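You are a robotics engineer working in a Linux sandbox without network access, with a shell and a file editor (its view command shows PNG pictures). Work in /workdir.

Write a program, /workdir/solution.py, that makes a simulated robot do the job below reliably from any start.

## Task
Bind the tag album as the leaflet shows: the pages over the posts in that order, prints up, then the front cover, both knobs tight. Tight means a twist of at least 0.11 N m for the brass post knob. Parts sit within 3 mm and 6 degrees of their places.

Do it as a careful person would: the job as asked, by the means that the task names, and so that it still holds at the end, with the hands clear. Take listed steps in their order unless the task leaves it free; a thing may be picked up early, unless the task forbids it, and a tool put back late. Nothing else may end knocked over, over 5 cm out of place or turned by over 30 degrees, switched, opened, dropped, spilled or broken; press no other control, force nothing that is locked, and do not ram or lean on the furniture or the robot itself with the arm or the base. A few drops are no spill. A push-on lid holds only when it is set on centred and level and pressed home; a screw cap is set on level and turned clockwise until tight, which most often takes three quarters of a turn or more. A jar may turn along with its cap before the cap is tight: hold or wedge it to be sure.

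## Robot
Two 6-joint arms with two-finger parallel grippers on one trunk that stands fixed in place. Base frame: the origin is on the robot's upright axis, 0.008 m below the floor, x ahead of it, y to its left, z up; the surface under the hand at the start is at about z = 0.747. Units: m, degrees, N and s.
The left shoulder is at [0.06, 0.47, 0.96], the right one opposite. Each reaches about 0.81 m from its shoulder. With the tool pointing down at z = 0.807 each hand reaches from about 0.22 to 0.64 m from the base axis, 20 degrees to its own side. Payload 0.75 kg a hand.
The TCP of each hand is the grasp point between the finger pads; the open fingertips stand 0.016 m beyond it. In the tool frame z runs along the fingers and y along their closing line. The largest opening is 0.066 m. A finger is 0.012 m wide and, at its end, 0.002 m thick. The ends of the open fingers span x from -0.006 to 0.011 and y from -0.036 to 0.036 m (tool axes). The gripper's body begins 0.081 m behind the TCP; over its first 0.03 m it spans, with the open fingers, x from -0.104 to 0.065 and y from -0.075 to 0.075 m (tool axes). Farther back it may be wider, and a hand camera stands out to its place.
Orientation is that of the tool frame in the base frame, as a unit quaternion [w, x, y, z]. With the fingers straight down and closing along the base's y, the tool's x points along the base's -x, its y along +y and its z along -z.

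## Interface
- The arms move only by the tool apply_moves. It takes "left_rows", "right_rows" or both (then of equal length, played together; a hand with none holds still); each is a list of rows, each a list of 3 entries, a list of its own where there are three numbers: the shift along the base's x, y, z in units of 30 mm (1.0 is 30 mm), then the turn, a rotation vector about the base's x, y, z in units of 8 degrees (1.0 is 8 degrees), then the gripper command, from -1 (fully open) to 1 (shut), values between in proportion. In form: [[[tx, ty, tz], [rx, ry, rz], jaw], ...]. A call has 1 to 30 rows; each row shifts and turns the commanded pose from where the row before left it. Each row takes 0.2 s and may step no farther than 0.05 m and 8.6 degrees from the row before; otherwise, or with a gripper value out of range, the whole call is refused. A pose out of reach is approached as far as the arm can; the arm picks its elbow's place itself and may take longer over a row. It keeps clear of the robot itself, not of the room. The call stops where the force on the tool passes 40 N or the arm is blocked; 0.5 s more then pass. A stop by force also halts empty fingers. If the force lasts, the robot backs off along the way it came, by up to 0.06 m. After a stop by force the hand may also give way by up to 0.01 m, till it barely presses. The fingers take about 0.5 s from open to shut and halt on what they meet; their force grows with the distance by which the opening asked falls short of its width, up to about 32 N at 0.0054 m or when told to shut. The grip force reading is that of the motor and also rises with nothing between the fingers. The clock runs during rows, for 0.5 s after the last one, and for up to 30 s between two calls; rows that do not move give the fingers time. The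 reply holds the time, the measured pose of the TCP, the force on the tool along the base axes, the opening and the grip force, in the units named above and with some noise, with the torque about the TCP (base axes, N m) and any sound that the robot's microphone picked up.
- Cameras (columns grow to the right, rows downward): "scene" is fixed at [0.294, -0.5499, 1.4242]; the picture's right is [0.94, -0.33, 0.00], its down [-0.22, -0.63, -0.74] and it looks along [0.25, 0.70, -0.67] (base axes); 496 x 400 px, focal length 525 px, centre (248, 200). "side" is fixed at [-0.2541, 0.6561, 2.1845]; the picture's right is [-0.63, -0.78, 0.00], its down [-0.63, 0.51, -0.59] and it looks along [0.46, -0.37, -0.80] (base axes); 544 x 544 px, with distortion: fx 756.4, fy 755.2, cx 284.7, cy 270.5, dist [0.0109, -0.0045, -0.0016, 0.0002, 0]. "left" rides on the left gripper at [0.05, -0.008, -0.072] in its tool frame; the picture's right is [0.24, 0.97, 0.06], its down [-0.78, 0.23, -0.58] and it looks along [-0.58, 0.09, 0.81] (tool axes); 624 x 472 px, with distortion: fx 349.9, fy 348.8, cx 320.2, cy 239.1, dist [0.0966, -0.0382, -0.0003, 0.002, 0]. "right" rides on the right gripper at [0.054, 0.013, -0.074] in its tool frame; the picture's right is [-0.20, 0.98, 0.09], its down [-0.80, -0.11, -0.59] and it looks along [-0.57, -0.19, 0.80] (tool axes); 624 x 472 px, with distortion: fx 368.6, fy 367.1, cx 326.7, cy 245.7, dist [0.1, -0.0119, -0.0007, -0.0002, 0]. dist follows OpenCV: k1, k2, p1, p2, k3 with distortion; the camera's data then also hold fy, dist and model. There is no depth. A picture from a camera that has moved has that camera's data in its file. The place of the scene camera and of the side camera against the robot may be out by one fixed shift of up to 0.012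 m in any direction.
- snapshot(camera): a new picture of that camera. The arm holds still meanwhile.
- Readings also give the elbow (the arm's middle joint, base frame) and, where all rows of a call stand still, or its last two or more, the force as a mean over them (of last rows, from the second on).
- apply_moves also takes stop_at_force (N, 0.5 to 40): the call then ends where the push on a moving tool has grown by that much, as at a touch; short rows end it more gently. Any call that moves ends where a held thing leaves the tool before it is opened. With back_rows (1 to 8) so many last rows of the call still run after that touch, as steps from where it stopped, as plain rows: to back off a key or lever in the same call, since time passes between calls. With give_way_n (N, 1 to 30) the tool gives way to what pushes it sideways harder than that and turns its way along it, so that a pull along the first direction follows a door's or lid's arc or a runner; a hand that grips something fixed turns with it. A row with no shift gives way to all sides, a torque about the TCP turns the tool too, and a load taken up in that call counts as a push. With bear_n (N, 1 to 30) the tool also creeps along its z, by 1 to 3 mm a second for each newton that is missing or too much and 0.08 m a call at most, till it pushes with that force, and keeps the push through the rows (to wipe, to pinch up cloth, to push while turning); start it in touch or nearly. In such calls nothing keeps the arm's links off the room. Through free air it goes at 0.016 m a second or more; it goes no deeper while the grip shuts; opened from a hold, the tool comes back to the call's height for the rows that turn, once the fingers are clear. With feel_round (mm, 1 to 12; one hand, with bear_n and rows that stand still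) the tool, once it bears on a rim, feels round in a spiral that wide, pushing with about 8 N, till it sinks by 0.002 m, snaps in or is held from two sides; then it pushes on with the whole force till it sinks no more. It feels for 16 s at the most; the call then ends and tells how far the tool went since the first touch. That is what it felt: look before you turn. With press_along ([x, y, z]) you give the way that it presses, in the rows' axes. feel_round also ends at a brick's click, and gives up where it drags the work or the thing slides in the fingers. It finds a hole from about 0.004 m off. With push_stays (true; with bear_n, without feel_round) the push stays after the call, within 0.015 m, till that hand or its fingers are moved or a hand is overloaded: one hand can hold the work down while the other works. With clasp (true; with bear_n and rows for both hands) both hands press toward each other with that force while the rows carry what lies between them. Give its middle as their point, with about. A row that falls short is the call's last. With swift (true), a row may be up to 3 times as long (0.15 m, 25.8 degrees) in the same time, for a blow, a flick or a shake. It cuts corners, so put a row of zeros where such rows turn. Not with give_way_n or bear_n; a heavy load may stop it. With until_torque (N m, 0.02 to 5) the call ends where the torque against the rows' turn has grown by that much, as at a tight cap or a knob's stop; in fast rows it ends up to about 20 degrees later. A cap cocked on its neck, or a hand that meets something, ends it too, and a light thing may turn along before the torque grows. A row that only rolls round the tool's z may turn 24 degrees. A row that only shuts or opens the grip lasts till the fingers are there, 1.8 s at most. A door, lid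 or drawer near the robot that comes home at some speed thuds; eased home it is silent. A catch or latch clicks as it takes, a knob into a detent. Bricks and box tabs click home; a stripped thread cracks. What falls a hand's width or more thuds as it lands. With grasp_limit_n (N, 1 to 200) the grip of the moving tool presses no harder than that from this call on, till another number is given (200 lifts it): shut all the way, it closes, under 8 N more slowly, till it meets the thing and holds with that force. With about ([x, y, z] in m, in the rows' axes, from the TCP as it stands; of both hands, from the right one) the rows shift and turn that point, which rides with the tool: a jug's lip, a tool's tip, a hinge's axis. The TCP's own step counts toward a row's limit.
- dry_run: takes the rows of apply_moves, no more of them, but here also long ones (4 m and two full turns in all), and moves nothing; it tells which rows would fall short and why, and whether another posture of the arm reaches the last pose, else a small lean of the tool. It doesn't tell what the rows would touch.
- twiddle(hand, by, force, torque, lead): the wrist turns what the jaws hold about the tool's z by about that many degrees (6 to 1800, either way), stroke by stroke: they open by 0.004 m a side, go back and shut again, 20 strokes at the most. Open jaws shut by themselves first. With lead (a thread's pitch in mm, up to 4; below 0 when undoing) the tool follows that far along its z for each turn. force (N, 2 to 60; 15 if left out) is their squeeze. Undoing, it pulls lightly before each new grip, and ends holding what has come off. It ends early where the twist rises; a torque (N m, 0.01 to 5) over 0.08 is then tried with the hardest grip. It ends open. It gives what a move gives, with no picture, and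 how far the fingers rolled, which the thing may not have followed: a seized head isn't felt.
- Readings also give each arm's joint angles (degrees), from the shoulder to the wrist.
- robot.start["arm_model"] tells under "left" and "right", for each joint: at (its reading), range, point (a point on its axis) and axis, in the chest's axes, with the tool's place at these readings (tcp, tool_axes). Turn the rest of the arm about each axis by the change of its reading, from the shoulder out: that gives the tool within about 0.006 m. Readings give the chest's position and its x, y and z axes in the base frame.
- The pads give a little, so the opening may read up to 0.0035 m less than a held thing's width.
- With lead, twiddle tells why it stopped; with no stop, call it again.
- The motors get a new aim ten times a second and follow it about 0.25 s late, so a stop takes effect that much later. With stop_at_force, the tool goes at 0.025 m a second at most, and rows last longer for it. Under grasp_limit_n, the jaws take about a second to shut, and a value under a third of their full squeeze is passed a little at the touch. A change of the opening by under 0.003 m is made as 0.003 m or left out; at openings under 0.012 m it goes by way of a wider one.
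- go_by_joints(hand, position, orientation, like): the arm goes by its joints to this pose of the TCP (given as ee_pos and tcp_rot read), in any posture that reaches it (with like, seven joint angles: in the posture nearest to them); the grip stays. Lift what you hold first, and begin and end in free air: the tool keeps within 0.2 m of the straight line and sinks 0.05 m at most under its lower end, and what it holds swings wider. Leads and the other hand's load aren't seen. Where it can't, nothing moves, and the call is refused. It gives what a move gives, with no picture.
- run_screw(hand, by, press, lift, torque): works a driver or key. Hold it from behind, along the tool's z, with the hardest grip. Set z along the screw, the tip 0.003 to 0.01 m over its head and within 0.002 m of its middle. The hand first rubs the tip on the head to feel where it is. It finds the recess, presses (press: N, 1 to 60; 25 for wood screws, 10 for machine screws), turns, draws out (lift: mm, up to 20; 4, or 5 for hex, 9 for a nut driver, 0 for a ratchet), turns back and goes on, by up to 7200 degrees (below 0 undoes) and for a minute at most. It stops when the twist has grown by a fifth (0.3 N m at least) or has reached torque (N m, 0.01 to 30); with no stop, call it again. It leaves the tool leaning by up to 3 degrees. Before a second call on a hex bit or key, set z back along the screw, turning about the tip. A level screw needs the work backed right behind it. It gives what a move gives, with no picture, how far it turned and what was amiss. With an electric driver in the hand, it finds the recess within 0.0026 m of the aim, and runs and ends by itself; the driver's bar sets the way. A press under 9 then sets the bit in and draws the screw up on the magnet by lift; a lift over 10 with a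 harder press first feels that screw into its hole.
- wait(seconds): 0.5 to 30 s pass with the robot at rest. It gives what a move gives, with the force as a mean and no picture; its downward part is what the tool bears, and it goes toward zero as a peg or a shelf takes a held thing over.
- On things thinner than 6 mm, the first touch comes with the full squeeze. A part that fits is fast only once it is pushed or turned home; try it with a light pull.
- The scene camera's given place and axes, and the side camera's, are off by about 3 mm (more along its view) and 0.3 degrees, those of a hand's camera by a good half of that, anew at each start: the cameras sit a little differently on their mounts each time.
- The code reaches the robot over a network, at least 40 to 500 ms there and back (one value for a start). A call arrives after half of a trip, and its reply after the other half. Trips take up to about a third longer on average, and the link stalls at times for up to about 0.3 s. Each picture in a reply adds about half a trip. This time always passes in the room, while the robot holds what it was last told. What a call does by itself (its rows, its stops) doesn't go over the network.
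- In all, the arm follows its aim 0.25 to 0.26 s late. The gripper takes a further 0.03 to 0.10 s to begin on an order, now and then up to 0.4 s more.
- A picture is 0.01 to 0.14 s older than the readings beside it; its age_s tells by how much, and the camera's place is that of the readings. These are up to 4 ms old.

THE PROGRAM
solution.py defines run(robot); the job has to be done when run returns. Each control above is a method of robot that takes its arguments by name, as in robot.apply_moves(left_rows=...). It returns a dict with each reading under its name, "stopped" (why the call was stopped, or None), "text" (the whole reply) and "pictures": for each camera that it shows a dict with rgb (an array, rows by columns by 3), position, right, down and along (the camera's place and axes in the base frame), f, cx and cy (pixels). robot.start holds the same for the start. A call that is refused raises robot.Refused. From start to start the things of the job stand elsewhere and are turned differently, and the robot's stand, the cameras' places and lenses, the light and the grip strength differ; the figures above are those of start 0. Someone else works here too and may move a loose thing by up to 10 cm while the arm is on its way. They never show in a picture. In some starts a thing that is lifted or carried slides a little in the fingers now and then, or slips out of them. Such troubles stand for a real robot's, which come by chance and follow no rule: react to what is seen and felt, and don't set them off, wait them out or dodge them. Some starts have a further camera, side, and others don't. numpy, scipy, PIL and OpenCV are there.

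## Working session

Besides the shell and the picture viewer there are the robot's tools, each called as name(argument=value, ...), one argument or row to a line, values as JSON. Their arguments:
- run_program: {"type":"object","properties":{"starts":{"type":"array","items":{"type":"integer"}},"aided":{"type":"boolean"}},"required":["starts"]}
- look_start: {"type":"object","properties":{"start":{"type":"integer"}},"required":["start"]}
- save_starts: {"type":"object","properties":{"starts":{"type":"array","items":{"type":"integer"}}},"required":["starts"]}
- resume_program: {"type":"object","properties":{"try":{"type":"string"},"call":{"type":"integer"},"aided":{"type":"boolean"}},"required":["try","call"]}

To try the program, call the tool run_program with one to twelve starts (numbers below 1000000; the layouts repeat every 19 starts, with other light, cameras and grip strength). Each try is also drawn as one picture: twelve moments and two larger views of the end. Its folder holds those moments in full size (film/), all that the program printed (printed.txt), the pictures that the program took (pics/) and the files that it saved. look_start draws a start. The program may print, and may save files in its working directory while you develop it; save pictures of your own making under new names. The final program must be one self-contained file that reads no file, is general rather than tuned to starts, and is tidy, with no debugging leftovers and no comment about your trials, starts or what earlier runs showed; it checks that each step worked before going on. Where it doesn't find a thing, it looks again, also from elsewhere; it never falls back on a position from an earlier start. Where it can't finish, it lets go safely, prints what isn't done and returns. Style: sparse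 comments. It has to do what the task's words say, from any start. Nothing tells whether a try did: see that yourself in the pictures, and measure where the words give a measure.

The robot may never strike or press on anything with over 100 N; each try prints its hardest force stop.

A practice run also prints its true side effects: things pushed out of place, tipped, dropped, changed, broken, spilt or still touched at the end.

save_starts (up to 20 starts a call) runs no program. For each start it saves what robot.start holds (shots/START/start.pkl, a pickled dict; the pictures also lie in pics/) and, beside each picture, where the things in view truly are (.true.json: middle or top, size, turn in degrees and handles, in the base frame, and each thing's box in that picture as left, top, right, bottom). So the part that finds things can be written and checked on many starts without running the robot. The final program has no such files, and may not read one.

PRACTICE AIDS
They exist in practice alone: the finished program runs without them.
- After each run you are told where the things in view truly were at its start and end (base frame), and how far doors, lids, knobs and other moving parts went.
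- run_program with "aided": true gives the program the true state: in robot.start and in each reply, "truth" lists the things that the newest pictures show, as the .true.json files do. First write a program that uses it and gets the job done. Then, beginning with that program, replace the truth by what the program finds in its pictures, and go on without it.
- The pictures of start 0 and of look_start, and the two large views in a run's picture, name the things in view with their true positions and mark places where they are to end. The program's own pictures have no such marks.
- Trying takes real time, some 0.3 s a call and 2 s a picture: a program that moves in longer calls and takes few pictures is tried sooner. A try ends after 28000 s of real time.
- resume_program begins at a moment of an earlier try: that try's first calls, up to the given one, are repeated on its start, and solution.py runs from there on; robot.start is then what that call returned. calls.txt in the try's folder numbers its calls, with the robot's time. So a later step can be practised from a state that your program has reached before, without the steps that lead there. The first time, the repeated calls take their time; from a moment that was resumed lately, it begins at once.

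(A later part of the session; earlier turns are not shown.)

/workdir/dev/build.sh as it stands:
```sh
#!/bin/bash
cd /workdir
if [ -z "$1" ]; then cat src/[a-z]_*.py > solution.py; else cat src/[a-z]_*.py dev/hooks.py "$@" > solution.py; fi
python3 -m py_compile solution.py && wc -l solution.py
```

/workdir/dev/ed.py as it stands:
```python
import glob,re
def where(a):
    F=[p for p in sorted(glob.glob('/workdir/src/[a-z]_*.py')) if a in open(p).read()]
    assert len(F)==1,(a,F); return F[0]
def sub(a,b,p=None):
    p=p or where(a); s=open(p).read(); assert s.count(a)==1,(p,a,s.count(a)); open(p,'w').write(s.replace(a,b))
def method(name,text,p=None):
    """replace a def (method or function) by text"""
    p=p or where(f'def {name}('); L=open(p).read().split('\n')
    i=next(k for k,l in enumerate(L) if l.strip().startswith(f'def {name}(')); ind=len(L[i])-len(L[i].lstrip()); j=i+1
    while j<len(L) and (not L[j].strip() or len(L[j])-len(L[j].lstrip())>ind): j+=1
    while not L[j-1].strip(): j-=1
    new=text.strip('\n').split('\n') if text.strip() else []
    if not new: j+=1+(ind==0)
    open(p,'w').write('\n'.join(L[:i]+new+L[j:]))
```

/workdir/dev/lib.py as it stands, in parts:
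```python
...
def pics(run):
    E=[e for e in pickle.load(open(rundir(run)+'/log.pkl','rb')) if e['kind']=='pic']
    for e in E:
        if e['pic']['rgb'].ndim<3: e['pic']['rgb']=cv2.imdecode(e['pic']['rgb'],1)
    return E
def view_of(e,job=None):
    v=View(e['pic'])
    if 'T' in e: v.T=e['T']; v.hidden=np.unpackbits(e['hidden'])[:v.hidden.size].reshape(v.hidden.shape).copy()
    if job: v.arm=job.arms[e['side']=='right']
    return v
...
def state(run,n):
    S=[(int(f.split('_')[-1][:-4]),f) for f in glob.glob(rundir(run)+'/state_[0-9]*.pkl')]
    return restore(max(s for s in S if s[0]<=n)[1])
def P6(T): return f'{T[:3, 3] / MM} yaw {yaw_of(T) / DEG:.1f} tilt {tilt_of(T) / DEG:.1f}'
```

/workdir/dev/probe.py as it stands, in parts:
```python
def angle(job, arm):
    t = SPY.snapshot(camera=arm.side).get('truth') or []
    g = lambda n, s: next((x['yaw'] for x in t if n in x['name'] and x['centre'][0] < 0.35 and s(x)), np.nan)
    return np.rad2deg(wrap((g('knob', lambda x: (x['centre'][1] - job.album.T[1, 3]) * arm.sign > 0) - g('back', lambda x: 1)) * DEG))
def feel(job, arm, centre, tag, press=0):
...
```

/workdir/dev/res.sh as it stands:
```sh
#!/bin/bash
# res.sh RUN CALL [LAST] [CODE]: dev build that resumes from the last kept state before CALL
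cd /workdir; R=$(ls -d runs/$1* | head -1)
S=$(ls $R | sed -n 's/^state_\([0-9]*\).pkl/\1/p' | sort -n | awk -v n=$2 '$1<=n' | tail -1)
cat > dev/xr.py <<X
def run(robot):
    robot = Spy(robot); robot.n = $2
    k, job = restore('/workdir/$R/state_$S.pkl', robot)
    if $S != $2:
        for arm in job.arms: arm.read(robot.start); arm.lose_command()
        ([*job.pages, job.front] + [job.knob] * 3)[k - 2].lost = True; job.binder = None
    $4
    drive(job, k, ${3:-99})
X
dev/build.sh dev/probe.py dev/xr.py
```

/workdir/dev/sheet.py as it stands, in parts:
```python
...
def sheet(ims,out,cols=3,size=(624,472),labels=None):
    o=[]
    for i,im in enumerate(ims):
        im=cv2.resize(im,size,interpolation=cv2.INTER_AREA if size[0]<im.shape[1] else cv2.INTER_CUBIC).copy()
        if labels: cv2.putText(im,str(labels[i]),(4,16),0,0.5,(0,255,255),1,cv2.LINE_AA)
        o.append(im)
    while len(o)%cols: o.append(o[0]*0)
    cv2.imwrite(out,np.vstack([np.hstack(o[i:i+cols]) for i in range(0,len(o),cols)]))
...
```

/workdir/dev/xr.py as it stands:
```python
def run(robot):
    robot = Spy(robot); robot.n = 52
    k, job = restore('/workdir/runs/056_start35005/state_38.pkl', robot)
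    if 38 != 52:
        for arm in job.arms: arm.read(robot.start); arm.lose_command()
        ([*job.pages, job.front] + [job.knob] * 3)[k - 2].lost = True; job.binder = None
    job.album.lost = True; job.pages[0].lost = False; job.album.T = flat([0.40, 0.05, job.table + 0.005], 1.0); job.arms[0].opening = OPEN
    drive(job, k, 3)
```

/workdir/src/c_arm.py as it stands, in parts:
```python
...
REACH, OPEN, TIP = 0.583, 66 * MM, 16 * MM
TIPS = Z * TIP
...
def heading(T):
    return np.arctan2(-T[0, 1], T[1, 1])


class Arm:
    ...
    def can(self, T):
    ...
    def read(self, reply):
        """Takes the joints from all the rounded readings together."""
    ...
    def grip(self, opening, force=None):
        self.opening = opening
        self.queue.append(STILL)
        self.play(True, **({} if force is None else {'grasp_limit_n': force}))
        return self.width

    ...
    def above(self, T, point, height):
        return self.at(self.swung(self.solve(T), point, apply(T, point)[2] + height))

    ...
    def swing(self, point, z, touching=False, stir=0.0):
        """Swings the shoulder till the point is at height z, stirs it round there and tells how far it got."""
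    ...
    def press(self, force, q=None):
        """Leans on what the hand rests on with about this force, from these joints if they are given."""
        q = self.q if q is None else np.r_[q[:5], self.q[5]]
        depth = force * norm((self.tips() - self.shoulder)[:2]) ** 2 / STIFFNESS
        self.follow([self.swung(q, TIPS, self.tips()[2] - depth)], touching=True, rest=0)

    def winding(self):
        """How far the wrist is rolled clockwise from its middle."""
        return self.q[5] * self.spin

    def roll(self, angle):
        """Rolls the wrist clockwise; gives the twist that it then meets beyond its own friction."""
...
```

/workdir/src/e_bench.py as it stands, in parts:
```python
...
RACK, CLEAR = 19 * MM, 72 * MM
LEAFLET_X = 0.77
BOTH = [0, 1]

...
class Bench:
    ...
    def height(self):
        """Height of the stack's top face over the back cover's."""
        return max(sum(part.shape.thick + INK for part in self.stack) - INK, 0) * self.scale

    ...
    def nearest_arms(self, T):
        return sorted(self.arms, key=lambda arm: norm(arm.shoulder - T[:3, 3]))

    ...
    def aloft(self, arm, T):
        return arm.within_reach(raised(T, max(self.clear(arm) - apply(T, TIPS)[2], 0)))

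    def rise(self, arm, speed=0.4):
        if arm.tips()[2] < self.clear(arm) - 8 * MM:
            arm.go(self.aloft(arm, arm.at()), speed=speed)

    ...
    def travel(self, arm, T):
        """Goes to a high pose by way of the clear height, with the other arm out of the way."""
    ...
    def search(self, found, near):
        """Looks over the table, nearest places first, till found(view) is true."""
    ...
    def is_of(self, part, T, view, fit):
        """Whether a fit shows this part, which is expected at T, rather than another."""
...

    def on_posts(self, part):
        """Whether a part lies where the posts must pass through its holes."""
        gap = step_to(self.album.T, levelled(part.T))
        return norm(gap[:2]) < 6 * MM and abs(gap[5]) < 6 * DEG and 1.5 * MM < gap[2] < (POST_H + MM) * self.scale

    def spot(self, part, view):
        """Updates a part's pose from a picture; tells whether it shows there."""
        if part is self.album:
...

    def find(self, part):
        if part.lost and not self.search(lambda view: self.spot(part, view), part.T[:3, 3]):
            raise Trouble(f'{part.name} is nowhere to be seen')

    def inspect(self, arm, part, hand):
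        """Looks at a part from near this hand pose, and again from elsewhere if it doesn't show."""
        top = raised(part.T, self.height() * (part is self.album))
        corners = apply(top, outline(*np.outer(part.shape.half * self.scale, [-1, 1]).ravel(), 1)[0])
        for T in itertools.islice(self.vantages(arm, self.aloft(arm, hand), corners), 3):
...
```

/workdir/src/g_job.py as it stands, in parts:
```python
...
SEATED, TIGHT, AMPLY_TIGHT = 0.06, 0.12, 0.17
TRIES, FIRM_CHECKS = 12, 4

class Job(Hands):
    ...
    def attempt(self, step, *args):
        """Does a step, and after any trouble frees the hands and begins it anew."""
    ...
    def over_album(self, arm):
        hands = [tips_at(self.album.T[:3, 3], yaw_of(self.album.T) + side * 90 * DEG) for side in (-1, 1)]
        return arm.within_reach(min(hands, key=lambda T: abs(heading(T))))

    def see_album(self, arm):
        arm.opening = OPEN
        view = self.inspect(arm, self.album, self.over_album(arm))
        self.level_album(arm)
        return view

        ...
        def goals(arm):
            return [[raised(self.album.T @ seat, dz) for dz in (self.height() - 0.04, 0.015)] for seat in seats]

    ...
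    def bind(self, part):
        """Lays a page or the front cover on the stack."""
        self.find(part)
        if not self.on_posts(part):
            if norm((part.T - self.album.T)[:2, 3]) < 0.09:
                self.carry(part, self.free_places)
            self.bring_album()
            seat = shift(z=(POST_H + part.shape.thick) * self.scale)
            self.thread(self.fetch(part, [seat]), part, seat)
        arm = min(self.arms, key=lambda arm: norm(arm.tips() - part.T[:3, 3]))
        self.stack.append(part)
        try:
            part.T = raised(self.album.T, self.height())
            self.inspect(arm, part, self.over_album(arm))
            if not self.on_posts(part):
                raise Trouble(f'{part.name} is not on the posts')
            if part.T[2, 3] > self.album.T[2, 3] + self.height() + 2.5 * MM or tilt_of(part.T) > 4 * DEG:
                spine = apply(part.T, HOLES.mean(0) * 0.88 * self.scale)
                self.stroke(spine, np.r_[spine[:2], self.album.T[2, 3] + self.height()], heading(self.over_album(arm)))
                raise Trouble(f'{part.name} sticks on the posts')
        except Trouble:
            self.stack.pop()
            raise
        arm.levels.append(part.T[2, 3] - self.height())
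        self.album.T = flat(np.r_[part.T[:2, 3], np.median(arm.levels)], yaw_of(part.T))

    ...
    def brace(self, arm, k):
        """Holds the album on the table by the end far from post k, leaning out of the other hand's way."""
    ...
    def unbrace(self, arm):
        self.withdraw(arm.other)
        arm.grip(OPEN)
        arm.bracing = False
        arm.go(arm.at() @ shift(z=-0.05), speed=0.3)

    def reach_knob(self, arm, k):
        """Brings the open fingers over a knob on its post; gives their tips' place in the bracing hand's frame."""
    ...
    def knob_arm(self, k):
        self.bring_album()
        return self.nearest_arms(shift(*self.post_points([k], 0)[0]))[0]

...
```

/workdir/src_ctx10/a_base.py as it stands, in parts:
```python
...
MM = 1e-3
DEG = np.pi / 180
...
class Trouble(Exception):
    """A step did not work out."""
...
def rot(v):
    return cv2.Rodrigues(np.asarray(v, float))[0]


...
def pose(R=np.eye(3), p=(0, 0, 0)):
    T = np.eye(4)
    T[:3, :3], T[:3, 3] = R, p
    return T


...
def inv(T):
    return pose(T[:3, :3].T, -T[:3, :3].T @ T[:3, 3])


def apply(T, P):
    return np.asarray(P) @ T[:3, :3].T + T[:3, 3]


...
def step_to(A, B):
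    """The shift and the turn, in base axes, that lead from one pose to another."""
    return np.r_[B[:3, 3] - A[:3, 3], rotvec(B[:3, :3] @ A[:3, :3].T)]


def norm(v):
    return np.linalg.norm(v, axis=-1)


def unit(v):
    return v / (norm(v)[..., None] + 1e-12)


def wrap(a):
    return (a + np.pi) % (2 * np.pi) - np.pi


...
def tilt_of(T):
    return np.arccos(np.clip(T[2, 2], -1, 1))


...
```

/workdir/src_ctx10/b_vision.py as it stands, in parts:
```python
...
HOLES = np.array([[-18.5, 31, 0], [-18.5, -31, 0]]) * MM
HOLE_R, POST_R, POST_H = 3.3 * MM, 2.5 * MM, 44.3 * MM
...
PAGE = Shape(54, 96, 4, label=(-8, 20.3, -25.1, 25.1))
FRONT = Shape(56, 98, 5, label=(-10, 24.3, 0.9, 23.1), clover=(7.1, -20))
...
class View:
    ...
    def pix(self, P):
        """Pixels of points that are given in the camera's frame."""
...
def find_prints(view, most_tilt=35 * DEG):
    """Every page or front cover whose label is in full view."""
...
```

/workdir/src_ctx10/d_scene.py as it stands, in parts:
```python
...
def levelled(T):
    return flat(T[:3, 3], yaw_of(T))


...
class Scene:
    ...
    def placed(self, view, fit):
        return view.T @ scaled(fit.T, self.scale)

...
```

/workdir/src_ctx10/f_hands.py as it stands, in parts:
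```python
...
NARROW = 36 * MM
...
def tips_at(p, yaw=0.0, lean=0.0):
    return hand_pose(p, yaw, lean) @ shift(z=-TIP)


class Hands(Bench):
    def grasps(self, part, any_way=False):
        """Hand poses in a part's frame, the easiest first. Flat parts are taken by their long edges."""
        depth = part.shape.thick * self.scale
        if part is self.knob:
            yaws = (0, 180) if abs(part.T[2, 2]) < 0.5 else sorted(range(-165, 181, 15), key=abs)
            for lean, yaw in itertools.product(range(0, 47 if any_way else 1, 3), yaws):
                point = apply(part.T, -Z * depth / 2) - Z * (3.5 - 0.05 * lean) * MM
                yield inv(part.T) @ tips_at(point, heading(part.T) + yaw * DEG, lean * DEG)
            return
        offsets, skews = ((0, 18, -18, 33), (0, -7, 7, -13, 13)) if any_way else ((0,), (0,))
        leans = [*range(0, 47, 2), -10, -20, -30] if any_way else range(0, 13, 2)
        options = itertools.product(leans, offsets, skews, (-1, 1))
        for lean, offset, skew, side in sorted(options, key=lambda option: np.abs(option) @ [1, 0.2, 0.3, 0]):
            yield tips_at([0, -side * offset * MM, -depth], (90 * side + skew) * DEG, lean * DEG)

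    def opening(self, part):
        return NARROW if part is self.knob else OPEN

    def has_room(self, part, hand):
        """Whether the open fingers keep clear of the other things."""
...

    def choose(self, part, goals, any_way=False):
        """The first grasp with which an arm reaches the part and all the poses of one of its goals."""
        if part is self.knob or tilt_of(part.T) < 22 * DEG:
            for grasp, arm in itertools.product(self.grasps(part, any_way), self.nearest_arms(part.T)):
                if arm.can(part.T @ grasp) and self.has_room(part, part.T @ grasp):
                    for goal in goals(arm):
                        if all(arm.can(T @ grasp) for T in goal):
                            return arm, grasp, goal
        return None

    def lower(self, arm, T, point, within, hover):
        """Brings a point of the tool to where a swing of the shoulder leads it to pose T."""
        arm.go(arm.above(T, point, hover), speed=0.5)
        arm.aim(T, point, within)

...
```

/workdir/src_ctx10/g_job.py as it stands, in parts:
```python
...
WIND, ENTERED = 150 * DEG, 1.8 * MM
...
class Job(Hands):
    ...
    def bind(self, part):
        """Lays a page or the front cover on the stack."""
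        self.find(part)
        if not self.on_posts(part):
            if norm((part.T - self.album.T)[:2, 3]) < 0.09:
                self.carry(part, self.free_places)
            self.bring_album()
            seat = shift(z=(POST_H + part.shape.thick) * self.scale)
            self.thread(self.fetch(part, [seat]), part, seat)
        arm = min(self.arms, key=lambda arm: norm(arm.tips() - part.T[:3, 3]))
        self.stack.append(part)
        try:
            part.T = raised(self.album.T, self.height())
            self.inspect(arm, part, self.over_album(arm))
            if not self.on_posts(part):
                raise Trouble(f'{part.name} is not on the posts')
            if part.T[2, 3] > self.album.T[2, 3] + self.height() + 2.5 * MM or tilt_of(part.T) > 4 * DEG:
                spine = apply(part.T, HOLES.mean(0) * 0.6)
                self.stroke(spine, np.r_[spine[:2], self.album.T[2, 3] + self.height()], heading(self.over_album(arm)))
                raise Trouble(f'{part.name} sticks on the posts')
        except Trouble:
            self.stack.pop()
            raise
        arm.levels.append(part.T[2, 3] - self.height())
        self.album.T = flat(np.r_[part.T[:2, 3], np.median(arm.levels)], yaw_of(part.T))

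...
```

```bash
cd /workdir && python3 - <<'E'
exec(open('/workdir/dev/ed.py').read())
sub("HOLES.mean(0) * 0.88 * self.scale)","HOLES.mean(0) * 0.6)")
sub('''        offsets, skews = ((0, 18''','''        if tilt_of(part.T) > STEEP:
            yield from self.steep_grasps(part) if any_way and abs(part.T[2, 1]) < 0.2 else ()
            return
        offsets, skews = ((0, 18''')
sub('''    def opening(self, part):''','''    def steep_grasps(self, part):
        """Grasps of a flat part that leans on one long edge, with a fingertip just beside that edge."""
        out, side = unit(part.T[:3, 2] * [1, 1, 0]), -np.sign(part.T[2, 0])
        edge = apply(part.T, np.array([side * part.shape.half[0], 0, -part.shape.thick]) * self.scale)
        finger = pose(rot(np.cross(Z, out) * (tilt_of(part.T) - 12 * DEG)), edge + out * 5 * MM)
        for lean, turn in itertools.product(range(0, 47, 4), (-90, 90)):
            yield inv(part.T) @ finger @ tips_at(-out * OPEN / 2, heading(part.T) + turn * DEG, lean * DEG)

    def opening(self, part):''')
method('choose','''
    def choose(self, part, goals, any_way=False):
        """The first grasp with which an arm reaches the part and all the poses of one of its goals."""
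        for grasp, arm in itertools.product(self.grasps(part, any_way), self.nearest_arms(part.T)):
            if arm.can(part.T @ grasp) and self.has_room(part, part.T @ grasp):
                for goal in goals(arm):
                    if all(arm.can(T @ grasp) for T in goal):
                        return arm, grasp, goal
        return None
''')
method('on_posts','''
    def on_posts(self, part):
        """Whether a part lies where the posts must pass through its holes."""
        gap = step_to(self.album.T, levelled(part.T))
        in_line = norm(gap[:2]) < 6 * MM and abs(gap[5]) < 6 * DEG and tilt_of(part.T) < STEEP
        return in_line and 1.5 * MM < gap[2] < (POST_H + MM) * self.scale
''')
sub("LEAFLET_X = 0.77\n","LEAFLET_X, STEEP = 0.77, 21 * DEG\n")
E
awk '$1>=170 && $1<=182' runs/061_start35001/trace.txt | cut -c1-150; dev/res.sh 061_start35001 173 4
```

```text
   170 aim calls 4 [ 0.69 -0.2   0.19]
171 let go of the red page [-0.75  0.82]
171 TROUBLE test ['attempt', 'bind', 'thread']
   177 spot left the red page False [([0.31, -0.008, 0.782], -90.0, 44)]
   179 spot left the red page [309.74  -9.55 783.45] yaw -90.3 tilt 44.0 [([0.31, -0.008, 0.782], -90.0, 44)]
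   182 aim calls 0 [ 0.22  0.06 -0.19]
2035 solution.py
```

resume_program(
  try="061_start35001",
  call=173,
  aided=true,
)

```text
start 35001: the program ran to its end; ended at 463 s after 85 calls; force stops 0; side effects: none; picture: runs/062_start35001/film.png
truly, at the start (base frame, m): album back cover middle [0.441, 0.069, 0.772], turned -8.0 degrees; blue album page middle [0.472, 0.212, 0.765], turned 109.0 degrees; yellow album page middle [0.613, -0.176, 0.765], turned 102.0 degrees; red album page middle [0.593, -0.076, 0.765], turned -73.0 degrees; green album page middle [0.459, 0.303, 0.765], turned 103.0 degrees; pink album page middle [0.47, -0.204, 0.765], turned -83.0 degrees; purple album page middle [0.447, -0.108, 0.765], turned -97.0 degrees; orange album page middle [0.601, 0.226, 0.765], turned 93.0 degrees; album front cover middle [0.595, 0.32, 0.766], turned 82.0 degrees; brass post knob middle [0.603, -0.279, 0.762], turned -172.0 degrees; brass post knob middle [0.512, -0.256, 0.762], turned -61.0 degrees; cover board middle [0.536, -0.177, 0.755], turned -77.0 degrees; page board middle [0.529, 0.265, 0.755], turned -85.0 degrees
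truly, at the end (base frame, m): album back cover middle [0.305, -0.006, 0.772], turned -90.0 degrees; blue album page middle [0.309, -0.006, 0.754], turned -90.0 degrees; yellow album page middle [0.308, -0.007, 0.759], turned -90.0 degrees; red album page middle [0.309, -0.005, 0.764], turned -90.0 degrees; green album page middle [0.459, 0.303, 0.765], turned 103.0 degrees; pink album page middle [0.47, -0.204, 0.765], turned -83.0 degrees; purple album page middle [0.447, -0.108, 0.765], turned -97.0 degrees; orange album page middle [0.601, 0.226, 0.765], turned 93.0 degrees; album front cover middle [0.595, 0.32, 0.766], turned 82.0 degrees; brass post knob middle [0.603, -0.279, 0.762], turned -172.0 degrees; brass post knob middle [0.512, -0.256, 0.762], turned -61.0 degrees; page board middle [0.529, 0.265, 0.755], turned -85.0 degrees; cover board middle [0.536, -0.177, 0.755], turned -77.0 degrees
207 TROUBLE the right arm was stopped: stopped in row 4 (right hand): the held thi ['go', 'follow', 'play']
258 DONE
```

```bash
cd /workdir && head -24 runs/062*/trace.txt | cut -c1-170; dev/res.sh 061_start35006 278 7
```

```text
== 4 laying the red page call 173 clock 309.4
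   176 spot right the red page False [([0.31, -0.008, 0.782], -90.0, 44)]
   179 spot left the red page False [([0.31, -0.008, 0.782], -90.0, 44)]
   181 spot right the red page False [([0.31, -0.008, 0.782], -90.0, 44)]
   184 spot left the red page False [([0.31, -0.008, 0.782], -90.0, 44)]
   187 spot right the red page False [([0.31, -0.008, 0.782], -90.0, 44)]
   189 spot left the red page False [([0.31, -0.008, 0.782], -90.0, 44)]
   191 spot right the red page False [([0.31, -0.008, 0.782], -90.0, 44)]
   193 spot left the red page False [([0.31, -0.008, 0.782], -90.0, 44)]
   195 spot right the red page False [([0.31, -0.008, 0.782], -90.0, 44)]
   197 spot left the red page [309.66  -9.61 783.39] yaw -90.4 tilt 44.1 [([0.31, -0.008, 0.782], -90.0, 44)]
   200 spot right the red page [309.66  -9.26 782.19] yaw -90.3 tilt 44.0 [([0.31, -0.008, 0.782], -90.0, 44)]
   203 aim calls 1 [-0.09  0.78 -0.1 ]
   204 spot right the red page [309.56  -9.4  782.16] yaw -90.4 tilt 44.0 [([0.31, -0.008, 0.782], -90.0, 44)]
   205 swing miss 2.2 z 777.8 True
   207 !! stopped in row 4 (right hand): the held thing left the tool; the commanded pose is now the []
207 TROUBLE the right arm was stopped: stopped in row 4 (right hand): the held thi ['go', 'follow', 'play']
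   212 spot right the red page [309.12 -16.3  763.87] yaw -90.3 tilt 0.0 [([0.309, -0.017, 0.763], -90.0, 0)]
   214 spot right the red page [309.28 -16.44 764.26] yaw -90.4 tilt 0.0 [([0.309, -0.017, 0.763], -90.0, 0)]
   217 aim calls 1 [-0.45  0.04  0.21]
   218 spot right the red page [309.29 -16.37 764.23] yaw -90.4 tilt 0.0 [([0.309, -0.017, 0.763], -90.0, 0)]
   219 swing miss 1.1 z 759.3 True
   223 in_hand True 0.0545 [ 0.29 -0.08 10.78] up [-0.16 -1.09] [ 280.62 -149.29  827.24] yaw 90.1 tilt 1.5 [([0.274, -0.15, 0.826], 91.0, 1)]
   225 swing miss -0.8 z 765.4 True
2035 solution.py
```

resume_program(
  try="061_start35006",
  call=278,
  aided=true,
)

```text
start 35006: the program ran to its end; ended at 508 s after 44 calls; force stops 0; side effects: none; picture: runs/063_start35006/film.png
truly, at the start (base frame, m): album back cover middle [0.526, 0.023, 0.762], turned 21.0 degrees; blue album page middle [0.509, -0.226, 0.756], turned 121.0 degrees; yellow album page middle [0.477, -0.129, 0.756], turned 114.0 degrees; red album page middle [0.648, -0.192, 0.756], turned -85.0 degrees; green album page middle [0.616, 0.304, 0.757], turned 114.0 degrees; pink album page middle [0.628, 0.212, 0.757], turned -81.0 degrees; purple album page middle [0.624, -0.087, 0.756], turned -74.0 degrees; orange album page middle [0.475, 0.283, 0.757], turned -81.0 degrees; album front cover middle [0.487, 0.186, 0.757], turned -93.0 degrees; brass post knob middle [0.62, -0.278, 0.753], turned -54.0 degrees; brass post knob middle [0.52, -0.294, 0.753], turned -142.0 degrees; yellow t-shirt middle [0.42, -0.667, 0.767], its own corners (two of the hem, then the upper outer ends) [[0.484, -0.682, 0.741], [0.45, -0.596, 0.741], [0.418, -0.571, 0.74],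 [0.469, -0.747, 0.74]], the middle of its top edge [0.319, -0.652, 0.741], 20% lying open; page board middle [0.548, 0.249, 0.747], turned -80.0 degrees
truly, at the end (base frame, m): album back cover middle [0.339, 0.023, 0.762], turned 92.0 degrees; blue album page middle [0.335, 0.024, 0.746], turned 92.0 degrees; yellow album page middle [0.336, 0.024, 0.75], turned 92.0 degrees; red album page middle [0.336, 0.024, 0.754], turned 92.0 degrees; green album page middle [0.335, 0.024, 0.758], turned 92.0 degrees; pink album page middle [0.336, 0.024, 0.763], turned 92.0 degrees; purple album page middle [0.336, 0.022, 0.767], turned 92.0 degrees; orange album page middle [0.475, 0.283, 0.757], turned -81.0 degrees; album front cover middle [0.487, 0.186, 0.757], turned -93.0 degrees; brass post knob middle [0.62, -0.278, 0.753], turned -54.0 degrees; brass post knob middle [0.52, -0.294, 0.753], turned -142.0 degrees; cover board middle [0.572, -0.192, 0.747], turned -75.0 degrees; page board middle [0.548, 0.249, 0.747], turned -80.0 degrees; yellow t-shirt middle [0.42, -0.667, 0.767], its own corners (two of the hem, then the upper outer ends) [[0.484, -0.682, 0.741], [0.45, -0.596, 0.741], [0.418, -0.571, 0.74], [0.469, -0.747, 0.74]], the middle of its top edge [0.319, -0.652, 0.741], 20% lying open
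294 TROUBLE the purple page has moved ['carry', 'take', 'seize']
304 TROUBLE the purple page is not in the hand ['carry', 'put', 'in_hand']
315 TROUBLE the purple page cannot be taken where it lies ['bind', 'bring_album', 'carry']
320 TROUBLE the purple page has moved ['carry', 'take', 'seize']
322 DONE
```

```bash
cd /workdir && cp final_v1.py solution.py; head -24 runs/063*/trace.txt | cut -c1-170
```

```text
== 7 laying the purple page call 278 clock 438.8
   281 spot right the purple page False [([0.314, 0.001, 0.778], 91.0, 27)]
   283 spot right the purple page False [([0.314, 0.001, 0.778], 91.0, 27)]
   286 spot left the purple page False [([0.314, 0.001, 0.778], 91.0, 27)]
   289 spot right the purple page False [([0.314, 0.001, 0.778], 91.0, 27)]
   292 spot left the purple page [316.19   2.72 765.5 ] yaw 92.3 tilt 21.3 [([0.314, 0.001, 0.778], 91.0, 27)]
   294 spot left the purple page [311.78   0.72 781.5 ] yaw 90.5 tilt 27.2 [([0.314, 0.001, 0.778], 91.0, 27)]
294 TROUBLE the purple page has moved ['carry', 'take', 'seize']
   296 spot left the purple page [312.01   0.85 780.69] yaw 90.5 tilt 27.0 [([0.314, 0.001, 0.778], 91.0, 27)]
   298 aim calls 0 [-0.17  0.35 -0.03]
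   299 spot left the purple page [312.03   0.45 780.45] yaw 90.7 tilt 27.2 [([0.314, 0.001, 0.778], 91.0, 27)]
   300 swing miss 1.7 z 774.0 True
304 TROUBLE the purple page is not in the hand ['carry', 'put', 'in_hand']
   308 spot left the purple page [310.92 -37.6  743.26] yaw 89.3 tilt 39.7 [([0.315, -0.02, 0.767], 92.0, 0)]
   312 aim calls 1 [-1.28 -1.48 -0.17]
   313 swing miss 26.2 z 765.5 True
315 TROUBLE the purple page cannot be taken where it lies ['bind', 'bring_album', 'carry']
   318 spot left the purple page [333.25  21.4  769.74] yaw 91.6 tilt 0.0 [([0.336, 0.022, 0.767], 92.0, 0)]
   320 spot left the purple page [333.68  21.27 769.08] yaw 91.6 tilt 0.0 [([0.336, 0.022, 0.767], 92.0, 0)]
320 TROUBLE the purple page has moved ['carry', 'take', 'seize']
   322 spot left the purple page [333.75  21.47 768.94] yaw 91.7 tilt 0.0 [([0.336, 0.022, 0.767], 92.0, 0)]
322 DONE
```

```bash
cd /workdir && sed -n '/^def quads/,/^def silhouette/p' src/b_vision.py | head -75; cat > dev/t95.py <<'E'
exec(open('/workdir/dev/lib.py').read())
ims=[];lab=[]
for run,ns,k in (('062',(176,179,181,184),2),('063',(281,283,292,308),5)):
    job=state(run,999); E={e['n']:e for e in pics(run)}
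    for n in ns:
        v=view_of(E[n],job); im=v.rgb[:,:,::-1].copy()
        fs=find_prints(v,70*DEG)
        t=next(x for x in E[n]['truth'] if job.pages[k].name.split()[1] in x['name'])
        near=[f for f in fs if norm(job.scene.placed(v,f)[:3,3]-t['centre'])<.06]
        print(n,[(f.good,round(f.share,2),P6(job.scene.placed(v,f)),job.is_of(job.pages[k],job.album.T,v,f)) for f in near])
        u=v.pix(apply(inv(v.T),t['centre'])); im[v.hidden>0]//=2
        im=cv2.getRectSubPix(im,(200,200),tuple(map(float,u))); ims.append(im); lab.append(n)
sheet(ims,'v/a.png',4,(360,360),lab)
E
python3 dev/t95.py
```

```text
def quads(channel, least):
    """Four-cornered bright patches of a one-channel picture, at many thresholds."""
    found = []
    low, high = np.percentile(channel, [3, 99.9])
    for level in np.linspace(low, high, 26)[1:-1]:
        contours, tree = cv2.findContours((channel > level).astype(np.uint8), cv2.RETR_CCOMP, cv2.CHAIN_APPROX_SIMPLE)
        for contour, links in zip(contours, tree[0] if contours else ()):
            if links[3] >= 0 or len(contour) < 4:
                continue
            area = cv2.contourArea(contour)
            if not least < area < channel.size / 4:
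                continue
            hull = cv2.convexHull(contour)
            if len(hull) < 4 or area < 0.75 * cv2.contourArea(hull):
                continue
            quad = cv2.approxPolyN(hull.astype(np.float32), 4).reshape(-1, 2)
            if len(quad) == 4 and cv2.contourArea(hull) > 0.88 * cv2.contourArea(quad):
                if cv2.contourArea(quad, True) > 0:
                    quad = quad[::-1]
                if all(norm(quad[:, None] - other).min(1).max() > 2 + 0.04 * area ** 0.5 for other in found):
                    found.append(quad.astype(float))
    return found


def quad_poses(view, quad, corners):
    rays = view.rays(quad)[:, :2]
    for k in range(4):
        _, turns, places, errors = cv2.solvePnPGeneric(corners, np.roll(rays, k, 0), np.eye(3), None,
                                                       flags=cv2.SOLVEPNP_IPPE)
        for turn, place, error in zip(turns, places, np.ravel(errors)):
            if error * view.f[0] < 1.5 + 0.01 * norm(quad[0] - quad[2]):
                yield pose(rot(turn.ravel()), place.ravel())


def find_prints(view, most_tilt=35 * DEG):
    """Every page or front cover whose label is in full view."""
    fits = []
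    for quad in quads(np.sqrt(view.img.min(2)), 150):
        if not view.shows(quad.mean(0)):
            continue
        for shape in (PAGE, FRONT):
            for T in quad_poses(view, quad, shape.label):
                if tilt_of(view.T @ T) > most_tilt or norm(T[:3, 3]) > 0.45:
                    continue
                face = view.pix(apply(T, shape.face))
                face = face[view.shows(face)]
                if len(face) < 15:
                    continue
                colours = view.sample(face)
                colour = np.median(colours, 0)
                white = np.median(view.sample(view.pix(apply(T, shape.white))), 0)
                if likeness(colours, colour).mean() > 0.55 and np.min(colour / (white + 1)) < 0.88:
                    fits.append(Fit(view, shape, T, (7, 5, 3, 2.5)))
    kept = []
    for fit in sorted((f for f in fits if f.good and f.white is not None), key=lambda f: -f.share):
        if all(norm(unit(fit.T[:3, 3]) - unit(k.T[:3, 3])) * k.T[2, 3] > 20 * MM for k in kept):
            kept.append(fit)
    return kept


def silhouette(view, T, body):
176 []
179 []
181 []
184 []
281 []
283 []
292 [(np.True_, np.float64(0.83), '[316.19   2.72 765.5 ] yaw 92.3 tilt 21.3', True)]
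308 [(np.True_, np.float64(0.69), '[310.92 -37.6  743.26] yaw 89.3 tilt 39.7', True)]
```

View /workdir/v/a.png

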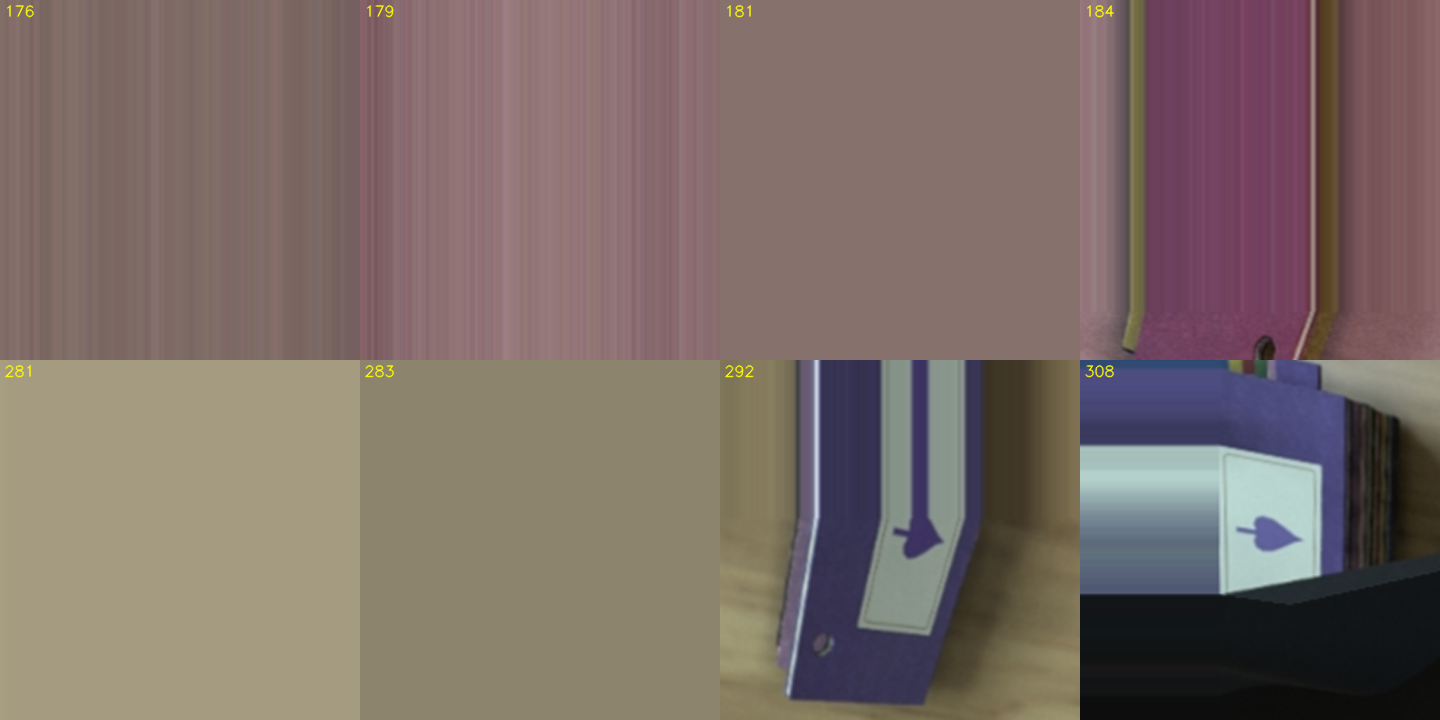

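```bash
cd /workdir && python3 - <<'E'
exec(open('/workdir/dev/ed.py').read())
method('find','''
    def find(self, part):
        """Searches for a lost part. A print may have shown only in part, so it gets a second look from above."""
        for _ in range(part.lost * (1 + (part.shape in (PAGE, FRONT)))):
            part.lost = True
            if not self.search(lambda view: self.spot(part, view), part.T[:3, 3]):
                raise Trouble(f'{part.name} is nowhere to be seen')
''')
sub("TRIES, FIRM_CHECKS = 12, 4","TRIES, FIRM_CHECKS = 16, 4")
E
python3 - <<'E'
import pickle,glob,re,collections
C=collections.defaultdict(list)
for f in sorted(glob.glob('/workdir/runs/05[346]*/log.pkl')+glob.glob('/workdir/runs/049*/log.pkl')):
    for e in pickle.load(open(f,'rb')):
        if e['kind']=='apply_moves':
            for l in e['r']['text'].split('\n'):
                C[re.sub(r'-?\d+\.?\d*','#',l)[:110]].append((f[14:17]+f[-11:-8],e['n']))
            keys=list(e['r'])
for k,v in C.items():
    if len(v)<3000: print(len(v),k,v[:4])
print(keys)
E
```

```text
1 stopped in row # (right hand): the held thing left the tool; the commanded pose is now the measured one [('056002', 260)]
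4 right hand out of reach, approached as far as the arm can: row # (row #: the arm would meet the robot's body;  [('056003', 1228), ('056003', 1229), ('056003', 1230), ('056004', 1265)]
1 stopped in row # (left hand): the held thing left the tool; the commanded pose is now the measured one [('056005', 48)]
['stopped', 'text', 'clock', 'left_ee_pos', 'left_tcp_rot', 'left_wrist_force', 'left_ft_torque', 'left_grip_width', 'left_gripper_force', 'left_joint angles', 'left_elbow', 'right_ee_pos', 'right_tcp_rot', 'right_wrist_force', 'right_ft_torque', 'right_grip_width', 'right_gripper_force', 'right_joint angles', 'right_elbow', "left joints allow a turn about the tool's z of", 'chest position', 'chest axes', 'truth']
```

```bash
cd /workdir && cat >> dev/probe.py <<'E'
def ramp(job, arm, centre, seqs, tag):
    job.grip_knob(arm, centre); out = f'{tag} @{SPY.n} [%.0f] ' % angle(job, arm)
    for step, n in seqs:
        T = [0]
        for _ in range(n):
            if abs(arm.winding() + step * DEG) > 172 * DEG: break
            T.append(arm.roll(step * DEG)); out += '%.0f:%.0f ' % (angle(job, arm), 100 * arm.torque)
            if step > 0 and np.mean(T[-2:]) > 0.17: break
        out += '| '
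    arm.roll(-1 * DEG); arm.grip(NARROW); print(out); say(out)
def mid_grip(job, w):
    g = Job.grip_knob
    def grip_knob(arm, centre):
        global WIND
        old = WIND; WIND = -w * DEG
        try: g(job, arm, centre)
        finally: WIND = old
    job.grip_knob = grip_knob
def study(job, k):
    arm = job.knob_arm(k); job.see_album(arm.other); job.brace(arm.other, k); centre = job.reach_knob(arm, k)
    a0 = angle(job, arm); feel(job, arm, centre, f'probe {k}')
    slack = abs(wrap((angle(job, arm) - a0) * DEG)) > 15 * DEG
    if slack:
        mid_grip(job, 90); ramp(job, arm, centre, [(-6, 4), (-20, 10), (20, 3), (6, 32)], ' backoff'); del job.grip_knob
    job.unbrace(arm.other)
    return slack
def thump(job, k, force):
    arm = job.knob_arm(k); job.see_album(arm)
    p = apply(job.album.T, [-8 * MM, HOLES[k, 1] * 0.1, job.height()]); A = tips_at(p, heading(job.over_album(arm)))
    arm.opening = 14 * MM; job.travel(arm, job.aloft(arm, A)); job.lower(arm, A, TIPS, 2 * MM, 14 * MM); arm.swing(TIPS, p[2] - 2 * MM, True)
    arm.press(force); print('thump', SPY.last[arm.side + '_wrist_force']); arm.press(0); job.rise(arm); arm.opening = OPEN
def experiment(job):
    for k in 1, 0: job.attempt(study, job, k)
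    for k in 1, 0:
        thump(job, k, 12); job.attempt(study, job, k)
    for k in 1, 0: job.attempt(study, job, k)
E
dev/res.sh 049_start30119 805 11 "job.firm_in_a_row = 0; globals()['WORKPLACE'] = (0.295, 0); experiment(job)"
```

```text
2074 solution.py
```

resume_program(
  try="049_start30119",
  call=805,
  aided=true,
)

```text
start 30119: the program ran to its end; ended at 1470 s after 264 calls; force stops 0; side effects: none; picture: runs/064_start30119/film.png
truly, at the start (base frame, m): album back cover middle [0.515, -0.041, 0.764], turned 46.0 degrees; blue album page middle [0.625, 0.159, 0.758], turned 74.0 degrees; yellow album page middle [0.612, -0.149, 0.757], turned 94.0 degrees; red album page middle [0.617, 0.269, 0.758], turned 111.0 degrees; green album page middle [0.616, -0.25, 0.757], turned 123.0 degrees; pink album page middle [0.496, 0.153, 0.758], turned 75.0 degrees; purple album page middle [0.486, -0.252, 0.757], turned -82.0 degrees; orange album page middle [0.48, -0.156, 0.757], turned -91.0 degrees; album front cover middle [0.493, 0.251, 0.758], turned -56.0 degrees; brass post knob middle [0.587, -0.326, 0.754], turned 51.0 degrees; brass post knob middle [0.509, -0.349, 0.754], turned -73.0 degrees; cover board middle [0.55, -0.239, 0.747], turned -87.0 degrees; page board middle [0.552, 0.207, 0.748], turned -85.0 degrees
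truly, at the end (base frame, m): album back cover middle [0.28, -0.002, 0.764], turned 3.0 degrees; blue album page middle [0.28, 0.001, 0.747], turned 3.0 degrees; yellow album page middle [0.28, 0.001, 0.751], turned 3.0 degrees; red album page middle [0.28, 0.002, 0.756], turned 3.0 degrees; green album page middle [0.28, 0.002, 0.76], turned 3.0 degrees; pink album page middle [0.279, 0.001, 0.764], turned 3.0 degrees; purple album page middle [0.28, 0.001, 0.769], turned 3.0 degrees; orange album page middle [0.279, 0.002, 0.773], turned 3.0 degrees; album front cover middle [0.279, -0.002, 0.778], turned 3.0 degrees; brass post knob middle [0.26, 0.027, 0.787], turned 9.0 degrees; brass post knob middle [0.264, -0.033, 0.787], turned -103.0 degrees; page board middle [0.552, 0.208, 0.748], turned -85.0 degrees; cover board middle [0.55, -0.239, 0.747], turned -87.0 degrees
probe 1 @821: [-89] 17 11 7 7 10 14 24 
probe 0 @865: [7] 14 16 23 
thump [-1.9, -4.6, 19.8]
probe 1 @910: [-88] -89:13 -91:10 8 8 5 -92:6 17 -93:16 -96:17 -98:15 -100:19 -102:20 
thump [-2.9, 5.7, 19.6]
probe 0 @976: [7] 8 6:22 20 
probe 1 @1014: [-102] 15 -103:17 -105:19 
probe 0 @1049: [6] 17 23 
1069 DONE
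```

```bash
cd /workdir && cp final_v1.py solution.py
```

```text
(no output)
```

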